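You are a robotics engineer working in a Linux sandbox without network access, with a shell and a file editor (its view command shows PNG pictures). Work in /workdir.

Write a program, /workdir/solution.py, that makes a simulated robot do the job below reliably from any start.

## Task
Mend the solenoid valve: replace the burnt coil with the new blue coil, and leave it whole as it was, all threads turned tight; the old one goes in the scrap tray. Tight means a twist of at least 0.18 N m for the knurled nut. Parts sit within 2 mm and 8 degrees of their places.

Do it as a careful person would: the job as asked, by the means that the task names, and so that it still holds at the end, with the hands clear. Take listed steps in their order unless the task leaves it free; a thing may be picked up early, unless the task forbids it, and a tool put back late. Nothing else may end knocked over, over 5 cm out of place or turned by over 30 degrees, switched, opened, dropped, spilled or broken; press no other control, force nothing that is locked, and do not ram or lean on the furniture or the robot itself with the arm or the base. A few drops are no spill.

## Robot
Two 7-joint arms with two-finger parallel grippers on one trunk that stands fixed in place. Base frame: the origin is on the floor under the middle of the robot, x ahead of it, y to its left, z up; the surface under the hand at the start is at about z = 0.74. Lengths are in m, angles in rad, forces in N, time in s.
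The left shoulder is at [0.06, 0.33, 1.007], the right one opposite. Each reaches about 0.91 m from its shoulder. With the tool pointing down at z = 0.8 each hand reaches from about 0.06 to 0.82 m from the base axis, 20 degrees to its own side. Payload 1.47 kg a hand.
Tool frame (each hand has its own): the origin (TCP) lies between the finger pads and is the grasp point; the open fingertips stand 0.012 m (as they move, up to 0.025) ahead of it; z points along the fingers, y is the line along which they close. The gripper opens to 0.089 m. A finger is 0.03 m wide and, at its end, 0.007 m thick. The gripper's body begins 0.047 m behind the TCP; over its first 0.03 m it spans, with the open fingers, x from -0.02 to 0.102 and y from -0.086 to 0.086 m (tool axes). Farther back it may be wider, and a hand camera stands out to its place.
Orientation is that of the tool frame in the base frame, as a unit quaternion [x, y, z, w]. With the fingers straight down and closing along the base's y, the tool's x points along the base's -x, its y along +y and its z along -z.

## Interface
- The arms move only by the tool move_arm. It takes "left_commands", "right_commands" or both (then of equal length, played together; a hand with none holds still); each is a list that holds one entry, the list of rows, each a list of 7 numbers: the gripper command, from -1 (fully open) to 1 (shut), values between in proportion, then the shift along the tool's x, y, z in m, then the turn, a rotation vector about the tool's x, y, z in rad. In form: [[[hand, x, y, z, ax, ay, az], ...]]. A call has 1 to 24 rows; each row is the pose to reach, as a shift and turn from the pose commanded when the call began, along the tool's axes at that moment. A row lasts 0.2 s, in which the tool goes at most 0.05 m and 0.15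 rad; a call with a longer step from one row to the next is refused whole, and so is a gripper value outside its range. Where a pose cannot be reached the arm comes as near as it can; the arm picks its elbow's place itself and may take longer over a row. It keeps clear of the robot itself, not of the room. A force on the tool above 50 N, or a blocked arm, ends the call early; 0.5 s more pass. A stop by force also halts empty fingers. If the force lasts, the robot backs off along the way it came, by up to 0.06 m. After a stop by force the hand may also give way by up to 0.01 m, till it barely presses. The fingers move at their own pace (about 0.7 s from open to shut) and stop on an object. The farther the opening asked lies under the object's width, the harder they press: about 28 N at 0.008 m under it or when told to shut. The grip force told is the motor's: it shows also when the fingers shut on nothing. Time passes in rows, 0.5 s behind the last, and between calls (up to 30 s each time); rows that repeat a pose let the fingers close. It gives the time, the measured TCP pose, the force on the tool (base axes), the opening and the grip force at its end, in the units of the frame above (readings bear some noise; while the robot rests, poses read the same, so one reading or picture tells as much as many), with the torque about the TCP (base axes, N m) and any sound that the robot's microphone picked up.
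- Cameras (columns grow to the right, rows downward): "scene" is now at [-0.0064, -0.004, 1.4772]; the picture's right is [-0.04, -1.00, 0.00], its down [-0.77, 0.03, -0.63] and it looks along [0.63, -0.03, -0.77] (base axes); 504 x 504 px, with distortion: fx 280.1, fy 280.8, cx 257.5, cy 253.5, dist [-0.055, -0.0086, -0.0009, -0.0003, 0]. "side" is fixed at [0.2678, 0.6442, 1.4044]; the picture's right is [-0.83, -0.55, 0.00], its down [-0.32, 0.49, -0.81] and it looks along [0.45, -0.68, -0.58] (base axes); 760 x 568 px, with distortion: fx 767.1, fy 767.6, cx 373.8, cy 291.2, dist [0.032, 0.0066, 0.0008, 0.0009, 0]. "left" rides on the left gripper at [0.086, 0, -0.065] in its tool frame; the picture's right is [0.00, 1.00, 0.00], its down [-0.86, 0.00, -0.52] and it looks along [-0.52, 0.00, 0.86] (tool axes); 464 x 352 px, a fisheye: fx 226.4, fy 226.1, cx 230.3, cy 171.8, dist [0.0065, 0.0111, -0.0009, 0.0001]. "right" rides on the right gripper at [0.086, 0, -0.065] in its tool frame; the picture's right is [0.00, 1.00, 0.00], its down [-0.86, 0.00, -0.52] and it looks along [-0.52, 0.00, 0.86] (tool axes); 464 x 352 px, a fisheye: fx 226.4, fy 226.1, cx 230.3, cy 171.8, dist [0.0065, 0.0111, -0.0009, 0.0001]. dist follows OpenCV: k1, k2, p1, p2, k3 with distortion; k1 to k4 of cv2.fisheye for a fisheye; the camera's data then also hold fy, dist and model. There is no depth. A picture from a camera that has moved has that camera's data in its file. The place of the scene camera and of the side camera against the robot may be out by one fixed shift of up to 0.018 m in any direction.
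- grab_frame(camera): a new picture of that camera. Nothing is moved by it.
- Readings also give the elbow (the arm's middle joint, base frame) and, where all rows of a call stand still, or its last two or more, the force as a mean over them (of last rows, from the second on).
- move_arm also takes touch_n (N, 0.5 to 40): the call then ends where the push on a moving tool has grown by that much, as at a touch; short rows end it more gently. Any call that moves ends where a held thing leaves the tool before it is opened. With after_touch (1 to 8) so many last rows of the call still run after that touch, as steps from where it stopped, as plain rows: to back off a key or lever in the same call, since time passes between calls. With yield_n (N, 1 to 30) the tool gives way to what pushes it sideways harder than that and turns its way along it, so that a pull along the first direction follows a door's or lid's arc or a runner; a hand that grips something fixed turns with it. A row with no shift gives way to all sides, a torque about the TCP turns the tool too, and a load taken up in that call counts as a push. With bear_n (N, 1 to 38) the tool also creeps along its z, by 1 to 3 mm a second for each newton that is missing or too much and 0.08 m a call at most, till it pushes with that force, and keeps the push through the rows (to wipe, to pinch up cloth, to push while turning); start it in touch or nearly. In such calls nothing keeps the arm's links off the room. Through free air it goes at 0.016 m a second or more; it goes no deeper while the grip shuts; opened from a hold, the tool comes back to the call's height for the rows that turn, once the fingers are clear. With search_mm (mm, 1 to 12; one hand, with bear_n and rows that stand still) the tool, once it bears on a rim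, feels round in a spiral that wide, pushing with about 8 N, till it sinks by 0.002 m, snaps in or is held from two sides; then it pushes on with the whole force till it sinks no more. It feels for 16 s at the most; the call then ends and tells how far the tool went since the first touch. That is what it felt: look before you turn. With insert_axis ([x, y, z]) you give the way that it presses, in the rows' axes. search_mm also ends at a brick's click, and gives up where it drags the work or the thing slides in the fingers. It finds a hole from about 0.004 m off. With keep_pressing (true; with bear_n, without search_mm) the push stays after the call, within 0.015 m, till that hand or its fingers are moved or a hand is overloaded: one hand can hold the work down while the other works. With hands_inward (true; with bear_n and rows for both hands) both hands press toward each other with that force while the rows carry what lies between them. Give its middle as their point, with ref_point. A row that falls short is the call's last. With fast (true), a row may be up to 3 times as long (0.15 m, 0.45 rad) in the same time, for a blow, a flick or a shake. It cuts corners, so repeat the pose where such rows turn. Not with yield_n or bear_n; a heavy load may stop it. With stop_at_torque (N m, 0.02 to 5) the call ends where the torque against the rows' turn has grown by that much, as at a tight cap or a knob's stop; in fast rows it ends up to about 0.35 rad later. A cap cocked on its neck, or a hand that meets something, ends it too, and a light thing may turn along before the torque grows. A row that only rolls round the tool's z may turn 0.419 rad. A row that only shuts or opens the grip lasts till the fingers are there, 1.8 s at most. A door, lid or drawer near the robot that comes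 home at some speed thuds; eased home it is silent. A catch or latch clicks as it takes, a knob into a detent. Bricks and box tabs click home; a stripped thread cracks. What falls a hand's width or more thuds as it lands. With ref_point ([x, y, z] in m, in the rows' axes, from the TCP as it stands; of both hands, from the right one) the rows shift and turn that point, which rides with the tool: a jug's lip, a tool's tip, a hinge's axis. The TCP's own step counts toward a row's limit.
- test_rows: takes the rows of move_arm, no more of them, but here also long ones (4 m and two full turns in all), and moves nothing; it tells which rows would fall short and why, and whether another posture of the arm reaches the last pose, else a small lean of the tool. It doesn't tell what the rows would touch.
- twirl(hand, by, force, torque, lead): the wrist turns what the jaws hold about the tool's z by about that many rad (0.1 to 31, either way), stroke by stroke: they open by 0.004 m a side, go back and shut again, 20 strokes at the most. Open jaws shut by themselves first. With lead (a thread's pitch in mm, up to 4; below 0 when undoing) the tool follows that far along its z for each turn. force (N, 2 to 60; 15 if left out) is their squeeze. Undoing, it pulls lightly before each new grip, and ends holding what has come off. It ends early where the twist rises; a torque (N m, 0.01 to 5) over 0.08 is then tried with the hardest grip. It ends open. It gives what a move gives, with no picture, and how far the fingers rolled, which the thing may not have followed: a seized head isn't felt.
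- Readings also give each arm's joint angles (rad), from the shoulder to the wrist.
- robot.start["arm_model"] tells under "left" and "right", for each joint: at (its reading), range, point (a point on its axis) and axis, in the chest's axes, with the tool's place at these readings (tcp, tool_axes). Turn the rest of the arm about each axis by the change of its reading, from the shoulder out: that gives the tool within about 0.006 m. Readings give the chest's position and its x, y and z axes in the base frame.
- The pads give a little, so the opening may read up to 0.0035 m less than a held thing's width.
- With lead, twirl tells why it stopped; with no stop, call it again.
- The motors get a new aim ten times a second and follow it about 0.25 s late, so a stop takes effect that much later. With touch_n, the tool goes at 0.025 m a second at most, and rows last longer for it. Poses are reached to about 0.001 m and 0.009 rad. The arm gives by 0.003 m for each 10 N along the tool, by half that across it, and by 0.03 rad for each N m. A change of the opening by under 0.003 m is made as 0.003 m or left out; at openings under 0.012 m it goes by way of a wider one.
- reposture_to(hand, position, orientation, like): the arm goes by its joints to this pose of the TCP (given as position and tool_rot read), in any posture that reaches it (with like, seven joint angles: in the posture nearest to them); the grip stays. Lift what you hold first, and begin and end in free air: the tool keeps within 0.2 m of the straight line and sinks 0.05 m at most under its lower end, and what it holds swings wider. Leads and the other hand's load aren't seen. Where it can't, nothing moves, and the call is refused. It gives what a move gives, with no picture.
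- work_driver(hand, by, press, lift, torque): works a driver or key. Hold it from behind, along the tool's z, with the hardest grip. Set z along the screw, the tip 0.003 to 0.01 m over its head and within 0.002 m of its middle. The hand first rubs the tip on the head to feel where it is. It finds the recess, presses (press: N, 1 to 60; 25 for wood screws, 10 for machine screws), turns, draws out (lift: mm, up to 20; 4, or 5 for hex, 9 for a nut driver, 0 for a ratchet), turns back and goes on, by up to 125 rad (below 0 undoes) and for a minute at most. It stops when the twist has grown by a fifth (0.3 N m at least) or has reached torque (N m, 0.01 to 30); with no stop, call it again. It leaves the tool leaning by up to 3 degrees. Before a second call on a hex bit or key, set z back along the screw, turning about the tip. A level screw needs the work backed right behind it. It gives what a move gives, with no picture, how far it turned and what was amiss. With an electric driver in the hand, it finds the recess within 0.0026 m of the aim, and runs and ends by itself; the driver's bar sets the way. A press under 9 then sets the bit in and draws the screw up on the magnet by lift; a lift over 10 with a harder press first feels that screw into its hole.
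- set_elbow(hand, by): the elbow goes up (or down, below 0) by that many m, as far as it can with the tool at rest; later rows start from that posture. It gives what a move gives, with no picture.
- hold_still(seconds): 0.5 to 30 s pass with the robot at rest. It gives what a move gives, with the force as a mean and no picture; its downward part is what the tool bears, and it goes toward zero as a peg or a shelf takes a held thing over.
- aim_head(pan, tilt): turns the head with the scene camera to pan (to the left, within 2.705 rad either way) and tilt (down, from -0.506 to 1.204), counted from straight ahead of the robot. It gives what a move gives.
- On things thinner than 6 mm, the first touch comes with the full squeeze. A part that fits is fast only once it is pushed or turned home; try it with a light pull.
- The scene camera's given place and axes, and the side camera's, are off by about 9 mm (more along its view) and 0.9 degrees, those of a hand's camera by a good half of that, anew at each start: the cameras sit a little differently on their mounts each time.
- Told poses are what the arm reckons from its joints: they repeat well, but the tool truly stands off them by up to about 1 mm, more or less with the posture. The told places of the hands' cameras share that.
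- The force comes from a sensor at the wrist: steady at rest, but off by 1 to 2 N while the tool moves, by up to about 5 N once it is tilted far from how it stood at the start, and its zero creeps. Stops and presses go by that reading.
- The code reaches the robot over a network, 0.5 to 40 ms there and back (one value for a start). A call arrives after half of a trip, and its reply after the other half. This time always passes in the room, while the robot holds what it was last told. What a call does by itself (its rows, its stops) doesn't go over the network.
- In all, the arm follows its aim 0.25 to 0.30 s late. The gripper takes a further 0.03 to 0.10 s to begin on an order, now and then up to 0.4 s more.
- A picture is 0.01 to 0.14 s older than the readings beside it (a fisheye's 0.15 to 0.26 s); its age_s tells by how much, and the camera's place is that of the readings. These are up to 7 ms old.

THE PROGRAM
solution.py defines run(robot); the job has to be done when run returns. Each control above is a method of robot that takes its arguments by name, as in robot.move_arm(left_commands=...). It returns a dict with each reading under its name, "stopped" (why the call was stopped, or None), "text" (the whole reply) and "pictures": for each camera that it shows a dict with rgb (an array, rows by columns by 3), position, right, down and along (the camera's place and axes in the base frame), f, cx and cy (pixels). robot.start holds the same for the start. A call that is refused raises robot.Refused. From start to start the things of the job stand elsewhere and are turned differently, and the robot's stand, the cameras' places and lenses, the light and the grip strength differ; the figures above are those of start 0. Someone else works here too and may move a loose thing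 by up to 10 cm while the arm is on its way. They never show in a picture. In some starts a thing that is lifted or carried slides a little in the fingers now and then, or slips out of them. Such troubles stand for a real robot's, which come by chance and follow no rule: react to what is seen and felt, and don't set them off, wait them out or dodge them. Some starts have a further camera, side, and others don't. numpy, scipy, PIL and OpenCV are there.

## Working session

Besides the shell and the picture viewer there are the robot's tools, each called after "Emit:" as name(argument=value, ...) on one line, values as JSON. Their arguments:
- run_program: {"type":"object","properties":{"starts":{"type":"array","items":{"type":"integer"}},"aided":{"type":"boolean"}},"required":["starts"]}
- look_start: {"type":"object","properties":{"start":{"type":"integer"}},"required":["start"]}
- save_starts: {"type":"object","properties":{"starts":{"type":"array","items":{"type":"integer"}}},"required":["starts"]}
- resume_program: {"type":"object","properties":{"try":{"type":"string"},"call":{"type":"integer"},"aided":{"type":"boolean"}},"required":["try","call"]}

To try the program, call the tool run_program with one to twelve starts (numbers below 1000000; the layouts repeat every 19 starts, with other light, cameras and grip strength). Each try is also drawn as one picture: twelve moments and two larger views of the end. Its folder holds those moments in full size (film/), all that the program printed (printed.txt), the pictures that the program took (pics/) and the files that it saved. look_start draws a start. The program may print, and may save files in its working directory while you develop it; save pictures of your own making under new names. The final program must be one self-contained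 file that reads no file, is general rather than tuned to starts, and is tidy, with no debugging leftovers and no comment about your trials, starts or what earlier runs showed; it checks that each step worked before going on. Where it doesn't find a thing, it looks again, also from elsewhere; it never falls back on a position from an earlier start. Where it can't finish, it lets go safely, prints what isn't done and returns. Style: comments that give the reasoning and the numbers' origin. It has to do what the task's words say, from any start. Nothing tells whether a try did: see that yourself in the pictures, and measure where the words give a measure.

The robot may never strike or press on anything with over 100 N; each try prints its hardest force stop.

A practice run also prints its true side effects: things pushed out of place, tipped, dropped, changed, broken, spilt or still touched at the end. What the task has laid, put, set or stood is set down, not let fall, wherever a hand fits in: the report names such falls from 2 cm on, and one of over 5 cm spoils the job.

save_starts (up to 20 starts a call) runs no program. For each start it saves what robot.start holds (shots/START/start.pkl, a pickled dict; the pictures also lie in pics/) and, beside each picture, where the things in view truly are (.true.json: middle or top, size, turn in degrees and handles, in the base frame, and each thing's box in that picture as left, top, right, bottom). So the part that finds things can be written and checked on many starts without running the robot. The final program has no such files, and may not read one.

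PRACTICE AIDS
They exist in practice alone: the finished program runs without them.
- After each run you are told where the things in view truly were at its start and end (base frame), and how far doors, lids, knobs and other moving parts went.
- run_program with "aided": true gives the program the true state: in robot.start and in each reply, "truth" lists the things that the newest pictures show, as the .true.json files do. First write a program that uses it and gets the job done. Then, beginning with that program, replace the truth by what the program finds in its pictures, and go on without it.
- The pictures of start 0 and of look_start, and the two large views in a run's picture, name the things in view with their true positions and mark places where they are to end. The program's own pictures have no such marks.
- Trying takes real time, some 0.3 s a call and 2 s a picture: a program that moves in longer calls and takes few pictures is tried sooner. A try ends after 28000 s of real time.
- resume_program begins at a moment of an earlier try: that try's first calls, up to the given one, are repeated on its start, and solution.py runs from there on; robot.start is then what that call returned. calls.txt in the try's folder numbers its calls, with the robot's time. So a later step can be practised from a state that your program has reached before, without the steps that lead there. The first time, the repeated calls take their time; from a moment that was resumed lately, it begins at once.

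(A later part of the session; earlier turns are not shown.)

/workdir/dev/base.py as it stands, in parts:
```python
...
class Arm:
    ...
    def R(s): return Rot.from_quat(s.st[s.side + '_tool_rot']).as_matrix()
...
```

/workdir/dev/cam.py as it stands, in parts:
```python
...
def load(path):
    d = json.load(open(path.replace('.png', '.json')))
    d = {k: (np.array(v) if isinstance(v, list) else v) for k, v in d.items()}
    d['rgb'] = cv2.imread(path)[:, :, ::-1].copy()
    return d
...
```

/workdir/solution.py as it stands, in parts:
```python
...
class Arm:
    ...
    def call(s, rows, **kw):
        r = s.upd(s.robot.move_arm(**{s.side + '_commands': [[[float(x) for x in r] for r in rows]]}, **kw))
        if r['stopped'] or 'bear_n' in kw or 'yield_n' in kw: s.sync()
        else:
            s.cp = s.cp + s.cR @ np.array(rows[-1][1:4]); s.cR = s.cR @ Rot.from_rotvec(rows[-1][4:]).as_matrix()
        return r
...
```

Emit:
resume_program(try="012_start0", call=318, aided=true)

```text
start 0: the program ran to its end; ended at 683 s after 139 calls; force stops 0; side effects: none; picture: runs/013_start0/film.png
truly, at the start (base frame, m): grey coil middle [0.62, 0.151, 0.801], turned -90.0 degrees; blue coil middle [0.716, 0.081, 0.761], turned 28.0 degrees; clamp bridge middle [0.627, 0.115, 0.838], turned -90.0 degrees; knurled nut middle [0.627, 0.151, 0.84], turned -90.0 degrees; knurled nut middle [0.627, 0.079, 0.84], turned -90.0 degrees; burnt coil middle [0.62, 0.079, 0.801], turned -90.0 degrees; scrap tray inside top [0.61, -0.075, 0.744], turned -111.0 degrees; scrap tray middle [0.61, -0.075, 0.755], turned -111.0 degrees; ribbed parts board middle [0.627, 0.345, 0.75], turned -90.0 degrees
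truly, at the end (base frame, m): grey coil middle [0.62, 0.151, 0.801], turned -90.0 degrees; blue coil middle [0.62, 0.079, 0.801], turned -90.0 degrees; seal ring middle [0.627, 0.152, 0.824], turned -90.0 degrees; seal ring middle [0.627, 0.079, 0.824], turned -90.0 degrees; clamp bridge middle [0.627, 0.116, 0.838], turned -91.0 degrees; knurled nut middle [0.627, 0.277, 0.76], turned -122.0 degrees; knurled nut middle [0.627, 0.079, 0.84], turned -45.0 degrees; burnt coil middle [0.605, -0.075, 0.765], turned -90.0 degrees; scrap tray inside top [0.61, -0.075, 0.744], turned -111.0 degrees; scrap tray middle [0.61, -0.075, 0.755], turned -111.0 degrees; valve leaflet middle [0.864, 0.191, 0.873], turned -90.0 degrees; ribbed parts board middle [0.627, 0.345, 0.75], turned -90.0 degrees
 t: 480.3 | p: [0.6269, 0.0789, 0.8669] | force: [0.9, -1.3, -1.2] | torque: [-0.14, 0.04, 0.03] | w: 0.0277 | gf: 25.9 | yaw 49.8
    T knurled nut [0.627, 0.277, 0.76] -122.0 0; knurled nut [0.627, 0.079, 0.847] -86.0 0
0 0.8657 [0.0, 1.0, -0.6] 0.01 ;     T knurled nut [0.627, 0.277, 0.76] -122.0 0; knurled nut [0.627, 0.079, 0.847] -166.0 0
1 0.8663 [0.6, 1.2, -0.7] 0.0 ;     T knurled nut [0.627, 0.277, 0.76] -122.0 0; knurled nut [0.627, 0.079, 0.847] 114.0 0
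2 0.8654 [0.8, 0.8, -0.5] 0.0 ;     T knurled nut [0.627, 0.277, 0.76] -122.0 0; knurled nut [0.627, 0.079, 0.846] 34.0 0
3 0.8654 [0.1, 1.2, -0.4] 0.0 ; 4 0.865 [0.5, 0.8, -0.5] 0.01 ; 5 0.8648 [-0.1, 0.3, -0.2] -0.01 ; 6 0.8641 [0.2, 1.1, -0.6] 0.0 ; 7 0.8641 [-0.1, 1.5, -0.4] -0.01 ; 8 0.8637 [-0.1, 0.8, -0.5] 0.0 ; 9 0.8635 [-0.8, 0.5, -0.3] 0.04 ; 10 0.8638 [0.2, -1.8, 1.6] 0.03 ; 11 0.8625 [0.7, -3.2, -0.4] 0.03 ; 12 0.8629 [-0.3, 1.1, 1.9] 0.0 ;     T knurled nut [0.627, 0.277, 0.76] -122.0 0; knurled nut [0.627, 0.079, 0.844] -46.0 0
13 0.8622 [0.4, 0.5, -0.3] 0.0 ; 14 0.8617 [0.4, 0.6, -0.2] 0.01 ; 15 0.862 [0.2, 1.0, -0.2] 0.01 ; 16 0.8613 [-0.5, 0.9, -0.3] 0.01 ; 17 0.8608 [0.4, 0.7, -0.4] 0.0 ; 18 0.8603 [0.5, 0.8, -0.4] -0.01 ; 19 0.8601 [1.5, -2.2, -0.4] 0.03 ; 20 0.8601 [-0.1, 0.6, -0.6] -0.02 ; 21 0.8595 [0.5, 0.1, -0.2] -0.01 ; 22 0.8596 [0.6, 0.2, -0.1] 0.03 ; 23 0.8591 [0.1, 0.8, -0.1] 0.02 ; 24 0.8587 [0.1, 0.7, -0.5] 0.02 ; 25 0.8587 [1.4, -2.6, -0.3] 0.02 ; 26 0.8585 [0.2, 1.2, -0.6] -0.08 ;  t: 663.4 | p: [0.6272, 0.0792, 0.8585] | force: [0.2, 1.2, -0.6] | torque: [-0.22, 0.05, -0.08] | w: 0.0277 | gf: 22.3 | stopped in row 9 (left hand): the torque grew by the amount asked; the commanded pose is now the measured one | yaw 102.5
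    T knurled nut [0.627, 0.277, 0.76] -122.0 0; knurled nut [0.627, 0.079, 0.84] -34.0 0
0.1 101.6 ; 0.13 100.4 ; 0.13 99.3 ; 0.15 98.0 ; 0.2 96.9 ; 0.17 95.9 ; 0.23 94.8 ; 0.21 93.7 ; 0.27 92.6 ; 0.26 91.5 ; 0.25 90.3 ; 0.26 89.4 ; 0.32 88.1 ; 0.32 87.0 ;     T knurled nut [0.627, 0.277, 0.76] -122.0 0; knurled nut [0.627, 0.079, 0.84] -45.0 0
```

```bash
cd /workdir; cd runs/013_start0/; head -c 900 printed.txt
```

```text
 t: 480.3 | p: [0.6269, 0.0789, 0.8669] | force: [0.9, -1.3, -1.2] | torque: [-0.14, 0.04, 0.03] | w: 0.0277 | gf: 25.9 | yaw 49.8
    T knurled nut [0.627, 0.277, 0.76] -122.0 0; knurled nut [0.627, 0.079, 0.847] -86.0 0
0 0.8657 [0.0, 1.0, -0.6] 0.01 ;     T knurled nut [0.627, 0.277, 0.76] -122.0 0; knurled nut [0.627, 0.079, 0.847] -166.0 0
1 0.8663 [0.6, 1.2, -0.7] 0.0 ;     T knurled nut [0.627, 0.277, 0.76] -122.0 0; knurled nut [0.627, 0.079, 0.847] 114.0 0
2 0.8654 [0.8, 0.8, -0.5] 0.0 ;     T knurled nut [0.627, 0.277, 0.76] -122.0 0; knurled nut [0.627, 0.079, 0.846] 34.0 0
3 0.8654 [0.1, 1.2, -0.4] 0.0 ; 4 0.865 [0.5, 0.8, -0.5] 0.01 ; 5 0.8648 [-0.1, 0.3, -0.2] -0.01 ; 6 0.8641 [0.2, 1.1, -0.6] 0.0 ; 7 0.8641 [-0.1, 1.5, -0.4] -0.01 ; 8 0.8637 [-0.1, 0.8, -0.5] 0.0 ; 9 0.8635 [-0.8, 0.5, -0.3] 0.04 ; 10 0.8638 [0.2, -1.8, 1.6] 0.03 ; 11 0.8625 [0.7, -3.2, -0.4] 0.03 ; 12 0.8
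```

```bash
cd /workdir; python3 -c "
import pickle,json,numpy as np
from scipy.spatial.transform import Rotation as Rot
np.set_printoptions(precision=4,suppress=True,linewidth=200)
for s in range(0,19,3):
    d=pickle.load(open(f'shots/{s}/start.pkl','rb'))
    for a in ('left',):
        p=d['pictures'][a]; R=Rot.from_quat(d[a+'_tool_rot']).as_matrix()
        print(s,a,R.T@(p['position']-d[a+'_position']),R.T@p['along'],p['f'],p['fy'],p['cx'],p['cy'],p['dist'],p['rgb'].shape,d['pictures']['right']['f'],d['pictures']['scene']['f'],d['pictures']['scene']['position'])
m=d['arm_model']['left']; P=np.array(m['point']); A=np.array(m['axis'])
def perp(v,a): return v-a*(v@a)
print('upper',np.linalg.norm(perp(P[3]-P[0],A[3])),'fore',np.linalg.norm(perp(P[4]-P[3],A[3])), 'w->tcp',np.array(m['tcp'])-P[5], np.linalg.norm((np.array(m['tcp'])-P[5])[:2]))
for s in range(19):
    for c in ('scene','left','right','side'):
        t=[t for t in json.load(open(f'shots/{s}/pics/000_{c}.true.json'))['things'] if 'leaf' in t['name']]
        if t: print(s,t[0]); break
"
```

```text
0 left [ 0.0857  0.0005 -0.0642] [-0.5167 -0.0001  0.8561] 226.4 226.1 230.3 171.8 [ 0.0065  0.0111 -0.0009  0.0001] (352, 464, 3) 226.4 280.1 [-0.0064 -0.004   1.4772]
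3 left [ 0.0871  0.0003 -0.0642] [-0.517  -0.0006  0.856 ] 226.4 226.1 230.3 171.8 [ 0.0065  0.0111 -0.0009  0.0001] (352, 464, 3) 226.4 281.5 [-0.01   -0.011   1.4736]
6 left [ 0.086  -0.001  -0.0642] [-0.5163 -0.001   0.8563] 226.4 226.1 230.3 171.8 [ 0.0065  0.0111 -0.0009  0.0001] (352, 464, 3) 226.4 288.8 [-0.0016  0.0039  1.4835]
9 left [ 0.0855 -0.0003 -0.0641] [-0.5162 -0.0009  0.8565] 226.4 226.1 230.3 171.8 [ 0.0065  0.0111 -0.0009  0.0001] (352, 464, 3) 226.4 275.9 [-0.0048 -0.0014  1.479 ]
12 left [ 0.0874  0.0006 -0.0636] [-0.5189 -0.0001  0.8548] 226.4 226.1 230.3 171.8 [ 0.0065  0.0111 -0.0009  0.0001] (352, 464, 3) 226.4 279.4 [-0.0103  0.0045  1.4727]
15 left [ 0.085   0.     -0.0638] [-0.517   0.0019  0.856 ] 226.4 226.1 230.3 171.8 [ 0.0065  0.0111 -0.0009  0.0001] (352, 464, 3) 226.4 277.4 [-0.0117  0.0022  1.4709]
18 left [ 0.0867 -0.0013 -0.064 ] [-0.5158 -0.0004  0.8567] 226.4 226.1 230.3 171.8 [ 0.0065  0.0111 -0.0009  0.0001] (352, 464, 3) 226.4 300.1 [-0.0002 -0.0036  1.4855]
upper 0.2976403683322261 fore 0.35118365550625064 w->tcp [ 0.0612 -0.0448 -0.2468] 0.07584510531339515
```

```bash
cd /workdir; cat > dev/s_motion.py <<'EOF'
import numpy as np, cv2, pickle
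from scipy.spatial.transform import Rotation
PI = np.pi
def wrap(a): return (a + PI) % (2 * PI) - PI
def hand_axes(yaw, tilt=0.0):
    return Rotation.from_euler('ZY', [yaw, PI + tilt]).as_matrix()

class Arm:
    def __init__(self, robot, side):
        self.robot, self.side, self.reading = robot, side, robot.start
        self.inward = -1 if side == 'left' else 1
        chest = np.array(robot.start['chest position'])
        self.shoulder = chest + np.array(robot.start['arm_model'][side]['point'][0])
        self.opening = 0.089
        self.rebase()
    def read(self, name): return np.array(self.reading[f'{self.side}_{name}'])
    def bearing(self, p): return np.arctan2(p[1] - self.shoulder[1], p[0] - self.shoulder[0])
    def rebase(self):
        self.p = self.read('position')
        R = self.R = Rotation.from_quat(self.read('tool_rot')).as_matrix()
        near = self.bearing(self.p) + PI - self.inward * self.read('joint angles')[6]
        self.yaw = near + wrap(np.arctan2(-R[0, 1], R[1, 1]) - near)
        self.tilt = np.arctan2(R[2, 0], -R[2, 2])
    def stretch(self, p, yaw=0.0, tilt=0.0):
        z = hand_axes(yaw, tilt)[:, 2]
        v = np.array(p) - 0.247 * z - self.shoulder
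        return np.hypot(v @ z, np.linalg.norm(v - (v @ z) * z) - 0.076)
    def unwind(self, p, yaw):
        b = self.bearing(p)
        return b + (yaw - b) % (2 * PI)
    def play(self, poses, **options):
        rows = []
        for opening, p, yaw, tilt in poses:
            turn = Rotation.from_matrix(self.R.T @ hand_axes(yaw, tilt)).as_rotvec()
            rows.append([float(v) for v in (np.clip(1 - 2 * opening / 0.089, -1, 1), *(self.R.T @ (p - self.p)), *turn)])
        self.reading = self.robot.move_arm(**{self.side + '_commands': [rows]}, **options)
        self.opening, self.p, self.yaw, self.tilt = poses[-1]
        self.R = hand_axes(self.yaw, self.tilt)
        if self.reading['stopped']: self.rebase()
        return self.reading['stopped']
    def move(self, p, yaw=None, tilt=None, rest=0, step=0.04, **options):
        a = np.r_[self.p, self.yaw, self.tilt]
        b = np.r_[p, self.yaw if yaw is None else yaw, self.tilt if tilt is None else tilt]
        n = max(1, int(np.ceil(max(np.linalg.norm(b[:3] - a[:3]) / step, np.linalg.norm(b[3:] - a[3:]) / 0.135))))
        qs = [a + (b - a) * min(k, n) / n for k in range(1, n + rest + 1)]
        poses = [(self.opening, q[:3], q[3], q[4]) for q in qs]
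        for k in range(0, len(poses), 22):
            stop = self.play(poses[k:k + 22], **options)
            if stop: return stop
    def grip(self, w):
        return self.play([(w, self.p, self.yaw, self.tilt)])
    def park(self):
        p = self.shoulder * [1, 1, 0] + [0.30, -self.inward * 0.02, 1.06]
        yaw = self.bearing(p) + PI + self.inward * PI / 2
        q = Rotation.from_matrix(hand_axes(yaw)).as_quat()
        self.reading = self.robot.reposture_to(hand=self.side, position=[float(v) for v in p], orientation=[float(v) for v in q], like=[0, -0.6, 0, 0.9, 0, 1.5, -1.57])
        self.rebase()
EOF
cat dev/s_motion.py > solution.py; cat >> solution.py <<'EOF'

def run(robot):
    L, R = Arm(robot, 'left'), Arm(robot, 'right')
    T = {t['name']: t for t in robot.start['truth']}
    v = np.array(T['clamp bridge']['centre'])
    log = []
    def snap(arm, tag):
        r = robot.grab_frame(camera=arm.side if arm else 'scene')
        pic = r['pictures'][arm.side if arm else 'scene']
        log.append(dict(tag=tag, pic=pic, truth=r['truth'], side=arm and arm.side, reading={k: x for k, x in arm.reading.items() if k not in ('truth', 'pictures')} if arm else None))
        if arm: print(tag, arm.side, np.round((arm.read('position') - arm.p) * 1000, 1), 'yaw', round(np.degrees(arm.yaw)), 'd', round(arm.stretch(arm.p, arm.yaw, arm.tilt), 3), arm.read('joint angles'), arm.reading['stopped'])
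    for a in (L, R):
        a.park(); print(a.side, a.reading['clock'], a.p, np.degrees(a.yaw), a.read('joint angles'), a.read('elbow'))
    snap(None, 'scene')
    arms = [L] + ([R] if R.stretch(v + [0, -0.036, 0.06]) < 0.66 else [])
    for a in arms:
        p = np.array([0.46, v[1] - 0.06 + (0 if a is L else -0.1), 1.04])
        a.move(p, a.bearing(p) + (np.radians(28) if a is L else np.radians(332)), 0, rest=2); snap(a, 'over')
        def near(p):
            p = np.array(p)
            while a.stretch(p) > 0.635: p[:2] += 0.002 * (a.shoulder - p)[:2]
            return p
        p = near([v[0], v[1], 0.96])
        m = lambda d: np.radians(d if a is L else 360 - d)
        a.move(p, a.bearing(p) + m(40), rest=2); snap(a, 'cal')
        p = near([v[0], v[1], 0.895])
        for d in (40, 115, 200, 295):
            a.move(p, a.bearing(p) + m(d), rest=2); snap(a, 'cal')
        p = near([v[0], v[1], 0.96])
        a.move(p, a.bearing(p) + m(200), rest=2); snap(a, 'cal')
        for name in ('blue coil', 'scrap tray'):
            c = T[name]['centre']
            if a.stretch([c[0], c[1], 0.90]) < 0.70:
                p = near([c[0], c[1], 0.90])
                a.move(np.r_[p[:2], 0.93], a.bearing(p) + m(115)); a.move(p, rest=2); snap(a, name)
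                if name == 'blue coil':
                    a.move(p, a.bearing(p) + m(45), rest=2); snap(a, name)
        a.move(a.p + [-0.1, 0, 0.05]); a.park()
    pickle.dump(log, open('log.pkl', 'wb'))
EOF
```

```text
(no output)
```

Emit:
run_program(starts=[2], aided=true)

```text
start 2: the program ran to its end; ended at 66 s after 43 calls; force stops 0; side effects: none; picture: runs/014_start2/film.png
truly, at the start (base frame, m): grey coil middle [0.67, 0.051, 0.801], turned -90.0 degrees; blue coil middle [0.701, -0.168, 0.761], turned 50.0 degrees; clamp bridge middle [0.677, 0.015, 0.838], turned -90.0 degrees; knurled nut middle [0.677, 0.051, 0.84], turned -90.0 degrees; knurled nut middle [0.677, -0.021, 0.84], turned -90.0 degrees; burnt coil middle [0.67, -0.021, 0.801], turned -90.0 degrees; scrap tray inside top [0.568, -0.242, 0.744], turned -89.0 degrees; ribbed parts board middle [0.677, 0.245, 0.75], turned -90.0 degrees; scrap tray middle [0.568, -0.242, 0.755], turned -89.0 degrees
truly, at the end (base frame, m): grey coil middle [0.67, 0.051, 0.801], turned -90.0 degrees; blue coil middle [0.701, -0.168, 0.761], turned 50.0 degrees; clamp bridge middle [0.677, 0.015, 0.838], turned -90.0 degrees; knurled nut middle [0.677, 0.051, 0.84], turned -90.0 degrees; knurled nut middle [0.677, -0.021, 0.84], turned -90.0 degrees; burnt coil middle [0.67, -0.021, 0.801], turned -90.0 degrees; scrap tray inside top [0.568, -0.242, 0.744], turned -89.0 degrees; scrap tray middle [0.568, -0.242, 0.755], turned -89.0 degrees
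left 2.7 [0.3598 0.3499 1.0599] 93.81019642236146 [ 1.011 -0.899 -0.682  2.283 -0.515  1.621 -0.991] [-0.0198  0.52    1.221 ]
right 5.1 [ 0.3599 -0.35    1.0602] 266.1115314837376 [ 1.012 -0.897 -0.682  2.281 -0.517  1.625 -0.99 ] [-0.0199 -0.5199  1.2219]
over left [ 0.1 -0.3 -0.8] yaw -15 d 0.549 [ 2.962 -0.524 -1.89   1.504 -0.501  1.473 -2.327] None
cal left [-38.6 -11.9  14.2] yaw 13 d 0.634 [ 3.06  -1.159 -1.583  1.002 -1.211  1.778 -2.051] None
cal left [-38.9 -12.7  13.7] yaw 13 d 0.631 [ 3.058 -1.248 -1.641  1.045 -1.258  1.676 -2.04 ] None
cal left [-38.6 -12.8  14.3] yaw 88 d 0.631 [ 3.063 -1.196 -1.728  1.049 -1.173  1.628 -0.745] None
cal left [-38.7 -12.8  14. ] yaw 173 d 0.631 [ 3.065 -1.199 -1.724  1.045 -1.173  1.632  0.735] None
cal left [-39.3 -12.7  13.9] yaw 268 d 0.631 [ 3.058 -1.21  -1.705  1.052 -1.192  1.637  2.403] None
cal left [-38.1 -11.9  14. ] yaw 173 d 0.634 [ 3.058 -1.159 -1.581  1.007 -1.216  1.777  0.742] None
over right [-0.3  0.1 -0.1] yaw 357 d 0.46 [ 1.955 -0.595 -1.204  1.944 -0.553  1.452 -2.197] None
cal right [0.3 0.5 0.4] yaw 349 d 0.634 [ 0.532  0.838 -0.045  0.834  0.033  1.468 -2.456] None
cal right [0.1 0.6 0.8] yaw 349 d 0.634 [ 0.525  0.942 -0.033  0.836  0.026  1.36  -2.452] None
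cal right [0.  0.4 0.6] yaw 274 d 0.634 [ 0.6    0.955 -0.204  0.826  0.168  1.374 -1.194] None
cal right [0.  0.6 0.5] yaw 189 d 0.634 [ 0.7    0.99  -0.447  0.812  0.375  1.403  0.213] None
cal right [0.2 0.7 0.5] yaw 94 d 0.634 [ 0.787  1.037 -0.686  0.803  0.581  1.442  1.808] None
cal right [-0.4 -0.1  0.6] yaw 189 d 0.634 [ 0.728  0.874 -0.487  0.836  0.367  1.494  0.209] None
blue coil right [0.2 0.8 0.6] yaw 259 d 0.602 [ 0.454  0.763 -0.335  1.168  0.246  1.246 -1.255] None
blue coil right [0.4 0.5 0.9] yaw 329 d 0.602 [ 0.305  0.738 -0.091  1.176  0.061  1.225 -2.388] None
scrap tray right [0.3 0.3 0.4] yaw 255 d 0.461 [ 0.489  0.232 -0.337  1.965  0.094  0.956 -1.203] None
```

```bash
cd /workdir; head -8 runs/014*/printed.txt
```

```text
left 2.7 [0.3598 0.3499 1.0599] 93.81019642236146 [ 1.011 -0.899 -0.682  2.283 -0.515  1.621 -0.991] [-0.0198  0.52    1.221 ]
right 5.1 [ 0.3599 -0.35    1.0602] 266.1115314837376 [ 1.012 -0.897 -0.682  2.281 -0.517  1.625 -0.99 ] [-0.0199 -0.5199  1.2219]
over left [ 0.1 -0.3 -0.8] yaw -15 d 0.549 [ 2.962 -0.524 -1.89   1.504 -0.501  1.473 -2.327] None
cal left [-38.6 -11.9  14.2] yaw 13 d 0.634 [ 3.06  -1.159 -1.583  1.002 -1.211  1.778 -2.051] None
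cal left [-38.9 -12.7  13.7] yaw 13 d 0.631 [ 3.058 -1.248 -1.641  1.045 -1.258  1.676 -2.04 ] None
cal left [-38.6 -12.8  14.3] yaw 88 d 0.631 [ 3.063 -1.196 -1.728  1.049 -1.173  1.628 -0.745] None
cal left [-38.7 -12.8  14. ] yaw 173 d 0.631 [ 3.065 -1.199 -1.724  1.045 -1.173  1.632  0.735] None
cal left [-39.3 -12.7  13.9] yaw 268 d 0.631 [ 3.058 -1.21  -1.705  1.052 -1.192  1.637  2.403] None
```

```bash
cd /workdir; cat > dev/kin.py <<'EOF'
import pickle, numpy as np, sys
sys.path.insert(0, '/workdir/dev')
from s_motion import *
from scipy.optimize import least_squares
d = pickle.load(open('/workdir/shots/2/start.pkl', 'rb'))
def fk(m, q):
    p, R = np.array(m['tcp']), np.array(m['tool_axes']).T
    for i in range(6, -1, -1):
        T = Rotation.from_rotvec(np.array(m['axis'][i]) * (q[i] - m['at'][i])).as_matrix()
        p = m['point'][i] + T @ (p - m['point'][i]); R = T @ R
    return p + [0, 0, 1.007], R
if __name__ == '__main__':
  np.set_printoptions(precision=3, suppress=True)
  for side, sg in (('left', 1), ('right', -1)):
    m = d['arm_model'][side]
    for p in ([0.36, 0.35, 1.06], [0.45, 0.35, 1.06], [0.5, 0.35, 1.04], [0.5, 0.35, 1.0], [0.46, 0.05, 1.04], [0.55, 0.35, 1.04]):
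        p = np.array(p) * [1, sg, 1]
        yaw = np.arctan2(p[1] - 0.33 * sg, p[0] - 0.06) + sg * PI / 2
        def res(q):
            P, R = fk(m, q)
            return np.r_[P - p, Rotation.from_matrix(R.T @ hand_axes(yaw)).as_rotvec(), q[2]]
        s = least_squares(res, [0, 0.0, 0, 1.5, 0, 1.5, -1.57]); print(side, p, s.x, s.cost)
EOF
python3 dev/kin.py
```

```text
left [0.36 0.35 1.06] [-0.066 -0.612  0.     2.32  -0.     1.433 -1.571] 1.4850286538388862e-17
left [0.45 0.35 1.06] [-0.051 -0.301 -0.     2.082 -0.     1.361 -1.571] 5.032127888800122e-25
left [0.5  0.35 1.04] [-0.045 -0.131 -0.     1.975 -0.     1.298 -1.571] 8.016615720599059e-24
left [0.5  0.35 1.  ] [-0.045 -0.117 -0.     2.074 -0.     1.184 -1.571] 4.3587702460893554e-20
left [0.46 0.05 1.04] [ 0.611  0.03   0.     1.796 -0.     1.316 -1.571] 1.5087169022593916e-24
left [0.55 0.35 1.04] [-0.041  0.037 -0.     1.788 -0.     1.317 -1.571] 8.011937453516614e-25
right [ 0.36 -0.35  1.06] [-0.067 -0.611 -0.     2.32  -0.     1.433 -1.571] 1.4542738643988876e-17
right [ 0.45 -0.35  1.06] [-0.051 -0.3   -0.     2.081 -0.     1.361 -1.571] 5.446481277580793e-25
right [ 0.5  -0.35  1.04] [-0.045 -0.131 -0.     1.974 -0.     1.298 -1.571] 7.900325361880792e-24
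right [ 0.5  -0.35  1.  ] [-0.045 -0.117 -0.     2.074 -0.     1.184 -1.571] 4.361467394678374e-20
right [ 0.46 -0.05  1.04] [ 0.611  0.03  -0.     1.796 -0.     1.316 -1.571] 1.5375803184363376e-24
right [ 0.55 -0.35  1.04] [-0.041  0.038  0.     1.787 -0.     1.317 -1.571] 8.685181646489003e-25
```

```bash
cd /workdir; cat dev/s_motion.py > solution.py; cat >> solution.py <<'EOF'

def run(robot):
    L, R = Arm(robot, 'left'), Arm(robot, 'right')
    def rep(a, tag): print(tag, a.side, a.reading['clock'], np.round((a.read('position') - a.p) * 1000, 1), 'yaw', round(np.degrees(a.yaw)), 'd', round(a.stretch(a.p, a.yaw, a.tilt), 3), a.read('joint angles'), a.read('elbow'))
    def repo(a, p, like):
        p = np.array(p); yaw = a.bearing(p) + PI + a.inward * PI / 2
        q = Rotation.from_matrix(hand_axes(yaw)).as_quat()
        a.reading = robot.reposture_to(hand=a.side, position=[float(v) for v in p], orientation=[float(v) for v in q], like=like); a.rebase(); rep(a, 'repo')
    repo(R, [0.45, -0.35, 1.06], [-0.051, -0.301, 0, 2.082, 0, 1.361, -1.571])
    repo(L, [0.45, 0.35, 1.06], [-0.051, -0.301, 0, 2.082, 0, 1.361, -1.571])
    repo(L, [0.55, 0.35, 1.04], [-0.041, 0.037, 0, 1.788, 0, 1.317, -1.571])
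    repo(L, [0.55, 0.15, 1.02], [0.35, 0.13, 0, 1.75, 0, 1.28, -1.571])
    a = L
    for k in range(2):
      for p, b in [([0.46, -0.04, 1.04], 28), ([0.66, 0.02, 0.90], 40), ([0.66, 0.02, 0.90], 295), ([0.5, 0.2, 0.90], 115), ([0.42, 0.3, 0.80], 180), ([0.66, 0.02, 0.90], 115), ([0.40, 0.35, 1.06], 90)]:
        p = np.array(p); a.move(p, a.bearing(p) + np.radians(b), 0, rest=2); rep(a, 'go')
      a.reading = robot.set_elbow(hand='left', by=0.2); rep(a, 'elbow')
EOF
```

```text
(no output)
```

Emit:
run_program(starts=[2])

```text
start 2: the program ran to its end; ended at 70 s after 24 calls; force stops 0; side effects: none; picture: runs/015_start2/film.png
truly, at the start (base frame, m): grey coil middle [0.67, 0.051, 0.801], turned -90.0 degrees; blue coil middle [0.701, -0.168, 0.761], turned 50.0 degrees; clamp bridge middle [0.677, 0.015, 0.838], turned -90.0 degrees; knurled nut middle [0.677, 0.051, 0.84], turned -90.0 degrees; knurled nut middle [0.677, -0.021, 0.84], turned -90.0 degrees; burnt coil middle [0.67, -0.021, 0.801], turned -90.0 degrees; scrap tray inside top [0.568, -0.242, 0.744], turned -89.0 degrees; ribbed parts board middle [0.677, 0.245, 0.75], turned -90.0 degrees; scrap tray middle [0.568, -0.242, 0.755], turned -89.0 degrees
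truly, at the end (base frame, m): grey coil middle [0.67, 0.051, 0.801], turned -90.0 degrees; blue coil middle [0.701, -0.168, 0.761], turned 50.0 degrees; clamp bridge middle [0.677, 0.015, 0.838], turned -90.0 degrees; knurled nut middle [0.677, 0.051, 0.84], turned -90.0 degrees; knurled nut middle [0.677, -0.021, 0.84], turned -90.0 degrees; burnt coil middle [0.67, -0.021, 0.801], turned -90.0 degrees; scrap tray inside top [0.568, -0.242, 0.744], turned -89.0 degrees; scrap tray middle [0.568, -0.242, 0.755], turned -89.0 degrees; ribbed parts board middle [0.677, 0.245, 0.75], turned -90.0 degrees
repo right 2.4 [0. 0. 0.] yaw 267 d 0.434 [-0.033 -0.302 -0.016  2.082 -0.003  1.361 -1.564] [ 0.0228 -0.3299  1.3019]
repo left 4.4 [0. 0. 0.] yaw 93 d 0.435 [-0.031 -0.302 -0.017  2.082 -0.003  1.36  -1.562] [0.0228 0.3297 1.302 ]
repo left 6.4 [0. 0. 0.] yaw 92 d 0.499 [-0.023  0.033 -0.019  1.792  0.002  1.314 -1.573] [0.1219 0.332  1.298 ]
repo left 7.5 [0. 0. 0.] yaw 70 d 0.516 [ 0.325  0.152  0.031  1.705 -0.005  1.288 -1.567] [0.1511 0.2981 1.2891]
go left 11.5 [0.5 0.5 0.4] yaw -15 d 0.546 [ 0.478  0.236  0.309  1.552 -0.072  1.363 -2.604] [0.1559 0.2617 1.2801]
go left 13.9 [1.3 1.4 0.2] yaw 13 d 0.615 [ 0.389  0.819  0.155  1.045 -0.124  1.285 -2.391] [0.288  0.2281 1.169 ]
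go left 22.1 [1.1 1.2 0.7] yaw 268 d 0.615 [ 0.791  0.888 -0.593  1.031  0.463  1.337  1.808] [0.2599 0.17   1.1579]
go left 28.0 [ 1.1  0.5 -0.3] yaw 99 d 0.408 [ 0.618  0.047 -0.335  2.194  0.017  0.899 -1.15 ] [0.1221 0.307  1.2969]
go left 31.0 [ 1.2  0.1 -0.2] yaw 175 d 0.288 [ 0.48  -0.033 -0.401  2.639 -0.031  0.527  0.026] [0.1038 0.3301 1.3008]
go left 34.4 [1.4 0.7 0.5] yaw 88 d 0.615 [ 0.524  0.819 -0.089  1.037  0.066  1.286 -1.168] [0.2789 0.209  1.169 ]
go left 37.8 [-0.2  1.1 -0.7] yaw 93 d 0.4 [ 0.337 -0.503 -0.311  2.224 -0.15   1.4   -1.422] [-0.0268  0.3769  1.2877]
elbow left 38.7 [ 0.   1.  -0.4] yaw 93 d 0.4 [ 0.337 -0.503 -0.311  2.224 -0.15   1.4   -1.422] [-0.0268  0.3769  1.2877]
go left 42.4 [ 0.8  0.9 -0.3] yaw -15 d 0.546 [ 0.78   0.23  -0.042  1.546  0.01   1.367 -2.663] [0.1449 0.249  1.28  ]
go left 44.8 [0.6 1.5 0.7] yaw 13 d 0.615 [ 0.569  0.813 -0.169  1.056  0.127  1.278 -2.501] [0.274  0.203  1.1709]
go left 53.1 [0.6 1.1 0.3] yaw 268 d 0.615 [ 0.913  0.981 -0.885  1.019  0.71   1.408  1.714] [0.2521 0.1471 1.1419]
go left 59.1 [ 0.5  0.8 -0.2] yaw 99 d 0.408 [ 0.977  0.056 -0.696  2.196  0.042  0.901 -1.164] [0.1201 0.3019 1.297 ]
go left 62.1 [ 0.7  0.  -0.2] yaw 175 d 0.288 [ 0.813 -0.038 -0.738  2.634 -0.045  0.536  0.028] [0.1049 0.334  1.301 ]
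go left 65.5 [1.3 0.4 0.7] yaw 88 d 0.615 [ 0.651  0.838 -0.319  1.035  0.244  1.3   -1.246] [0.2701 0.1909 1.1657]
go left 68.9 [-0.1  1.  -0.1] yaw 93 d 0.4 [ 0.614 -0.559 -0.513  2.211 -0.265  1.435 -1.306] [-0.0199  0.418   1.2801]
elbow left 69.9 [ 0.1  0.8 -0.3] yaw 93 d 0.4 [ 0.45  -0.518 -0.394  2.217 -0.194  1.412 -1.379] [-0.0239  0.393   1.2859]
```

```bash
cd /workdir; head -5 runs/015*/printed.txt
```

```text
repo right 2.4 [0. 0. 0.] yaw 267 d 0.434 [-0.033 -0.302 -0.016  2.082 -0.003  1.361 -1.564] [ 0.0228 -0.3299  1.3019]
repo left 4.4 [0. 0. 0.] yaw 93 d 0.435 [-0.031 -0.302 -0.017  2.082 -0.003  1.36  -1.562] [0.0228 0.3297 1.302 ]
repo left 6.4 [0. 0. 0.] yaw 92 d 0.499 [-0.023  0.033 -0.019  1.792  0.002  1.314 -1.573] [0.1219 0.332  1.298 ]
repo left 7.5 [0. 0. 0.] yaw 70 d 0.516 [ 0.325  0.152  0.031  1.705 -0.005  1.288 -1.567] [0.1511 0.2981 1.2891]
go left 11.5 [0.5 0.5 0.4] yaw -15 d 0.546 [ 0.478  0.236  0.309  1.552 -0.072  1.363 -2.604] [0.1559 0.2617 1.2801]
```

```bash
cd /workdir; python3 - <<'EOF'
s = open('dev/s_motion.py').read()
s = s.replace("[0.30, -self.inward * 0.02, 1.06]", "[0.39, -self.inward * 0.02, 1.06]").replace("like=[0, -0.6, 0, 0.9, 0, 1.5, -1.57]", "like=[-0.051, -0.301, 0, 2.082, 0, 1.361, -1.571]")
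open('dev/s_motion.py', 'w').write(s)
s = open('runs/014_start2/solution.py').read()
s = s[s.index('def run(robot)'):]
s = s.replace("if arm: print(", "if arm and (np.abs(arm.read('position') - arm.p).max() > 0.003 or arm.reading['stopped']): print(")
s = s.replace("a.park(); print(a.side, a.reading['clock'], a.p, np.degrees(a.yaw), a.read('joint angles'), a.read('elbow'))", "a.park()")
open('solution.py', 'w').write(open('dev/s_motion.py').read() + '\n' + s)
EOF
```

```text
(no output)
```

Emit:
run_program(starts=[0,1,2,3,4,5,6], aided=true)

```text
start 0: the program ran to its end; ended at 65 s after 46 calls; force stops 0; side effects: none; picture: runs/016_start0/film.png
truly, at the start (base frame, m): grey coil middle [0.62, 0.151, 0.801], turned -90.0 degrees; blue coil middle [0.716, 0.081, 0.761], turned 28.0 degrees; clamp bridge middle [0.627, 0.115, 0.838], turned -90.0 degrees; knurled nut middle [0.627, 0.151, 0.84], turned -90.0 degrees; knurled nut middle [0.627, 0.079, 0.84], turned -90.0 degrees; burnt coil middle [0.62, 0.079, 0.801], turned -90.0 degrees; scrap tray inside top [0.61, -0.075, 0.744], turned -111.0 degrees; scrap tray middle [0.61, -0.075, 0.755], turned -111.0 degrees; ribbed parts board middle [0.627, 0.345, 0.75], turned -90.0 degrees
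truly, at the end (base frame, m): grey coil middle [0.62, 0.151, 0.801], turned -90.0 degrees; blue coil middle [0.716, 0.081, 0.761], turned 28.0 degrees; clamp bridge middle [0.627, 0.115, 0.838], turned -90.0 degrees; knurled nut middle [0.627, 0.151, 0.84], turned -90.0 degrees; knurled nut middle [0.627, 0.079, 0.84], turned -90.0 degrees; burnt coil middle [0.62, 0.079, 0.801], turned -90.0 degrees; scrap tray inside top [0.61, -0.075, 0.744], turned -111.0 degrees; ribbed parts board middle [0.627, 0.345, 0.75], turned -90.0 degrees; scrap tray middle [0.61, -0.075, 0.755], turned -111.0 degrees

start 1: the program ran to its end; ended at 40 s after 27 calls; force stops 0; side effects: none; picture: runs/016_start1/film.png
truly, at the start (base frame, m): grey coil middle [0.62, 0.201, 0.801], turned -90.0 degrees; blue coil middle [0.687, 0.003, 0.761], turned -109.0 degrees; clamp bridge middle [0.627, 0.165, 0.838], turned -90.0 degrees; knurled nut middle [0.627, 0.201, 0.84], turned -90.0 degrees; knurled nut middle [0.627, 0.129, 0.84], turned -90.0 degrees; burnt coil middle [0.62, 0.129, 0.801], turned -90.0 degrees; scrap tray inside top [0.561, -0.16, 0.744], turned -83.0 degrees; scrap tray middle [0.561, -0.16, 0.755], turned -83.0 degrees
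truly, at the end (base frame, m): grey coil middle [0.62, 0.201, 0.801], turned -90.0 degrees; blue coil middle [0.687, 0.003, 0.761], turned -109.0 degrees; clamp bridge middle [0.627, 0.165, 0.838], turned -90.0 degrees; knurled nut middle [0.627, 0.201, 0.84], turned -90.0 degrees; knurled nut middle [0.627, 0.129, 0.84], turned -90.0 degrees; burnt coil middle [0.62, 0.129, 0.801], turned -90.0 degrees; scrap tray inside top [0.561, -0.16, 0.744], turned -83.0 degrees; ribbed parts board middle [0.627, 0.395, 0.75], turned -90.0 degrees; scrap tray middle [0.561, -0.16, 0.755], turned -83.0 degrees

start 2: the program ran to its end; ended at 64 s after 43 calls; force stops 0; side effects: none; picture: runs/016_start2/film.png
truly, at the start (base frame, m): grey coil middle [0.67, 0.051, 0.801], turned -90.0 degrees; blue coil middle [0.701, -0.168, 0.761], turned 50.0 degrees; clamp bridge middle [0.677, 0.015, 0.838], turned -90.0 degrees; knurled nut middle [0.677, 0.051, 0.84], turned -90.0 degrees; knurled nut middle [0.677, -0.021, 0.84], turned -90.0 degrees; burnt coil middle [0.67, -0.021, 0.801], turned -90.0 degrees; scrap tray inside top [0.568, -0.242, 0.744], turned -89.0 degrees; ribbed parts board middle [0.677, 0.245, 0.75], turned -90.0 degrees; scrap tray middle [0.568, -0.242, 0.755], turned -89.0 degrees
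truly, at the end (base frame, m): grey coil middle [0.67, 0.051, 0.801], turned -90.0 degrees; blue coil middle [0.701, -0.168, 0.761], turned 50.0 degrees; clamp bridge middle [0.677, 0.015, 0.838], turned -90.0 degrees; knurled nut middle [0.677, 0.051, 0.84], turned -90.0 degrees; knurled nut middle [0.677, -0.021, 0.84], turned -90.0 degrees; burnt coil middle [0.67, -0.021, 0.801], turned -90.0 degrees; scrap tray inside top [0.568, -0.242, 0.744], turned -89.0 degrees; scrap tray middle [0.568, -0.242, 0.755], turned -89.0 degrees; ribbed parts board middle [0.677, 0.245, 0.75], turned -90.0 degrees

start 3: the program ran to its end; ended at 72 s after 51 calls; force stops 0; side effects: none; picture: runs/016_start3/film.png
truly, at the start (base frame, m): grey coil middle [0.57, 0.101, 0.801], turned -90.0 degrees; blue coil middle [0.447, 0.031, 0.761], turned 175.0 degrees; clamp bridge middle [0.577, 0.065, 0.838], turned -90.0 degrees; knurled nut middle [0.577, 0.101, 0.84], turned -90.0 degrees; knurled nut middle [0.577, 0.029, 0.84], turned -90.0 degrees; burnt coil middle [0.57, 0.029, 0.801], turned -90.0 degrees; scrap tray inside top [0.581, -0.215, 0.744], turned -97.0 degrees; ribbed parts board middle [0.577, 0.295, 0.75], turned -90.0 degrees; scrap tray middle [0.581, -0.215, 0.755], turned -97.0 degrees
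truly, at the end (base frame, m): grey coil middle [0.57, 0.101, 0.801], turned -90.0 degrees; blue coil middle [0.447, 0.031, 0.761], turned 175.0 degrees; clamp bridge middle [0.577, 0.065, 0.838], turned -90.0 degrees; knurled nut middle [0.577, 0.101, 0.84], turned -90.0 degrees; knurled nut middle [0.577, 0.029, 0.84], turned -90.0 degrees; burnt coil middle [0.57, 0.029, 0.801], turned -90.0 degrees; scrap tray inside top [0.581, -0.215, 0.744], turned -97.0 degrees; ribbed parts board middle [0.577, 0.295, 0.75], turned -90.0 degrees; scrap tray middle [0.581, -0.215, 0.755], turned -97.0 degrees

start 4: the program ran to its end; ended at 39 s after 27 calls; force stops 0; side effects: none; picture: runs/016_start4/film.png
truly, at the start (base frame, m): grey coil middle [0.62, 0.201, 0.801], turned -90.0 degrees; blue coil middle [0.728, 0.176, 0.761], turned 154.0 degrees; clamp bridge middle [0.627, 0.165, 0.838], turned -90.0 degrees; knurled nut middle [0.627, 0.201, 0.84], turned -90.0 degrees; knurled nut middle [0.627, 0.129, 0.84], turned -90.0 degrees; burnt coil middle [0.62, 0.129, 0.801], turned -90.0 degrees; scrap tray inside top [0.547, -0.047, 0.744], turned -64.0 degrees; scrap tray middle [0.547, -0.047, 0.755], turned -64.0 degrees
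truly, at the end (base frame, m): grey coil middle [0.62, 0.201, 0.801], turned -90.0 degrees; blue coil middle [0.728, 0.176, 0.761], turned 154.0 degrees; clamp bridge middle [0.627, 0.165, 0.838], turned -90.0 degrees; knurled nut middle [0.627, 0.201, 0.84], turned -90.0 degrees; knurled nut middle [0.627, 0.129, 0.84], turned -90.0 degrees; burnt coil middle [0.62, 0.129, 0.801], turned -90.0 degrees; scrap tray inside top [0.547, -0.047, 0.744], turned -64.0 degrees; ribbed parts board middle [0.627, 0.395, 0.75], turned -90.0 degrees; scrap tray middle [0.547, -0.047, 0.755], turned -64.0 degrees

start 5: the program ran to its end; ended at 40 s after 27 calls; force stops 0; side effects: none; picture: runs/016_start5/film.png
truly, at the start (base frame, m): grey coil middle [0.62, 0.201, 0.801], turned -90.0 degrees; blue coil middle [0.595, -0.008, 0.761], turned -45.0 degrees; clamp bridge middle [0.627, 0.165, 0.838], turned -90.0 degrees; knurled nut middle [0.627, 0.201, 0.84], turned -90.0 degrees; knurled nut middle [0.627, 0.129, 0.84], turned -90.0 degrees; burnt coil middle [0.62, 0.129, 0.801], turned -90.0 degrees; scrap tray inside top [0.429, -0.004, 0.744], turned 30.0 degrees; scrap tray middle [0.429, -0.004, 0.755], turned 30.0 degrees; ribbed parts board middle [0.627, 0.395, 0.75], turned -90.0 degrees
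truly, at the end (base frame, m): grey coil middle [0.62, 0.201, 0.801], turned -90.0 degrees; blue coil middle [0.595, -0.008, 0.761], turned -45.0 degrees; clamp bridge middle [0.627, 0.165, 0.838], turned -90.0 degrees; knurled nut middle [0.627, 0.201, 0.84], turned -90.0 degrees; knurled nut middle [0.627, 0.129, 0.84], turned -90.0 degrees; burnt coil middle [0.62, 0.129, 0.801], turned -90.0 degrees; scrap tray inside top [0.429, -0.004, 0.744], turned 30.0 degrees; ribbed parts board middle [0.627, 0.395, 0.75], turned -90.0 degrees

start 6: the program ran to its end; ended at 40 s after 27 calls; force stops 0; side effects: none; picture: runs/016_start6/film.png
truly, at the start (base frame, m): grey coil middle [0.67, 0.251, 0.801], turned -90.0 degrees; blue coil middle [0.765, 0.158, 0.761], turned 64.0 degrees; clamp bridge middle [0.677, 0.215, 0.838], turned -90.0 degrees; knurled nut middle [0.677, 0.251, 0.84], turned -90.0 degrees; knurled nut middle [0.677, 0.179, 0.84], turned -90.0 degrees; burnt coil middle [0.67, 0.179, 0.801], turned -90.0 degrees; scrap tray inside top [0.619, -0.003, 0.744], turned -88.0 degrees; scrap tray middle [0.619, -0.003, 0.755], turned -88.0 degrees
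truly, at the end (base frame, m): grey coil middle [0.67, 0.251, 0.801], turned -90.0 degrees; blue coil middle [0.765, 0.158, 0.761], turned 64.0 degrees; clamp bridge middle [0.677, 0.215, 0.838], turned -90.0 degrees; knurled nut middle [0.677, 0.251, 0.84], turned -90.0 degrees; knurled nut middle [0.677, 0.179, 0.84], turned -90.0 degrees; burnt coil middle [0.67, 0.179, 0.801], turned -90.0 degrees; scrap tray inside top [0.619, -0.003, 0.744], turned -88.0 degrees; ribbed parts board middle [0.677, 0.445, 0.75], turned -90.0 degrees
```

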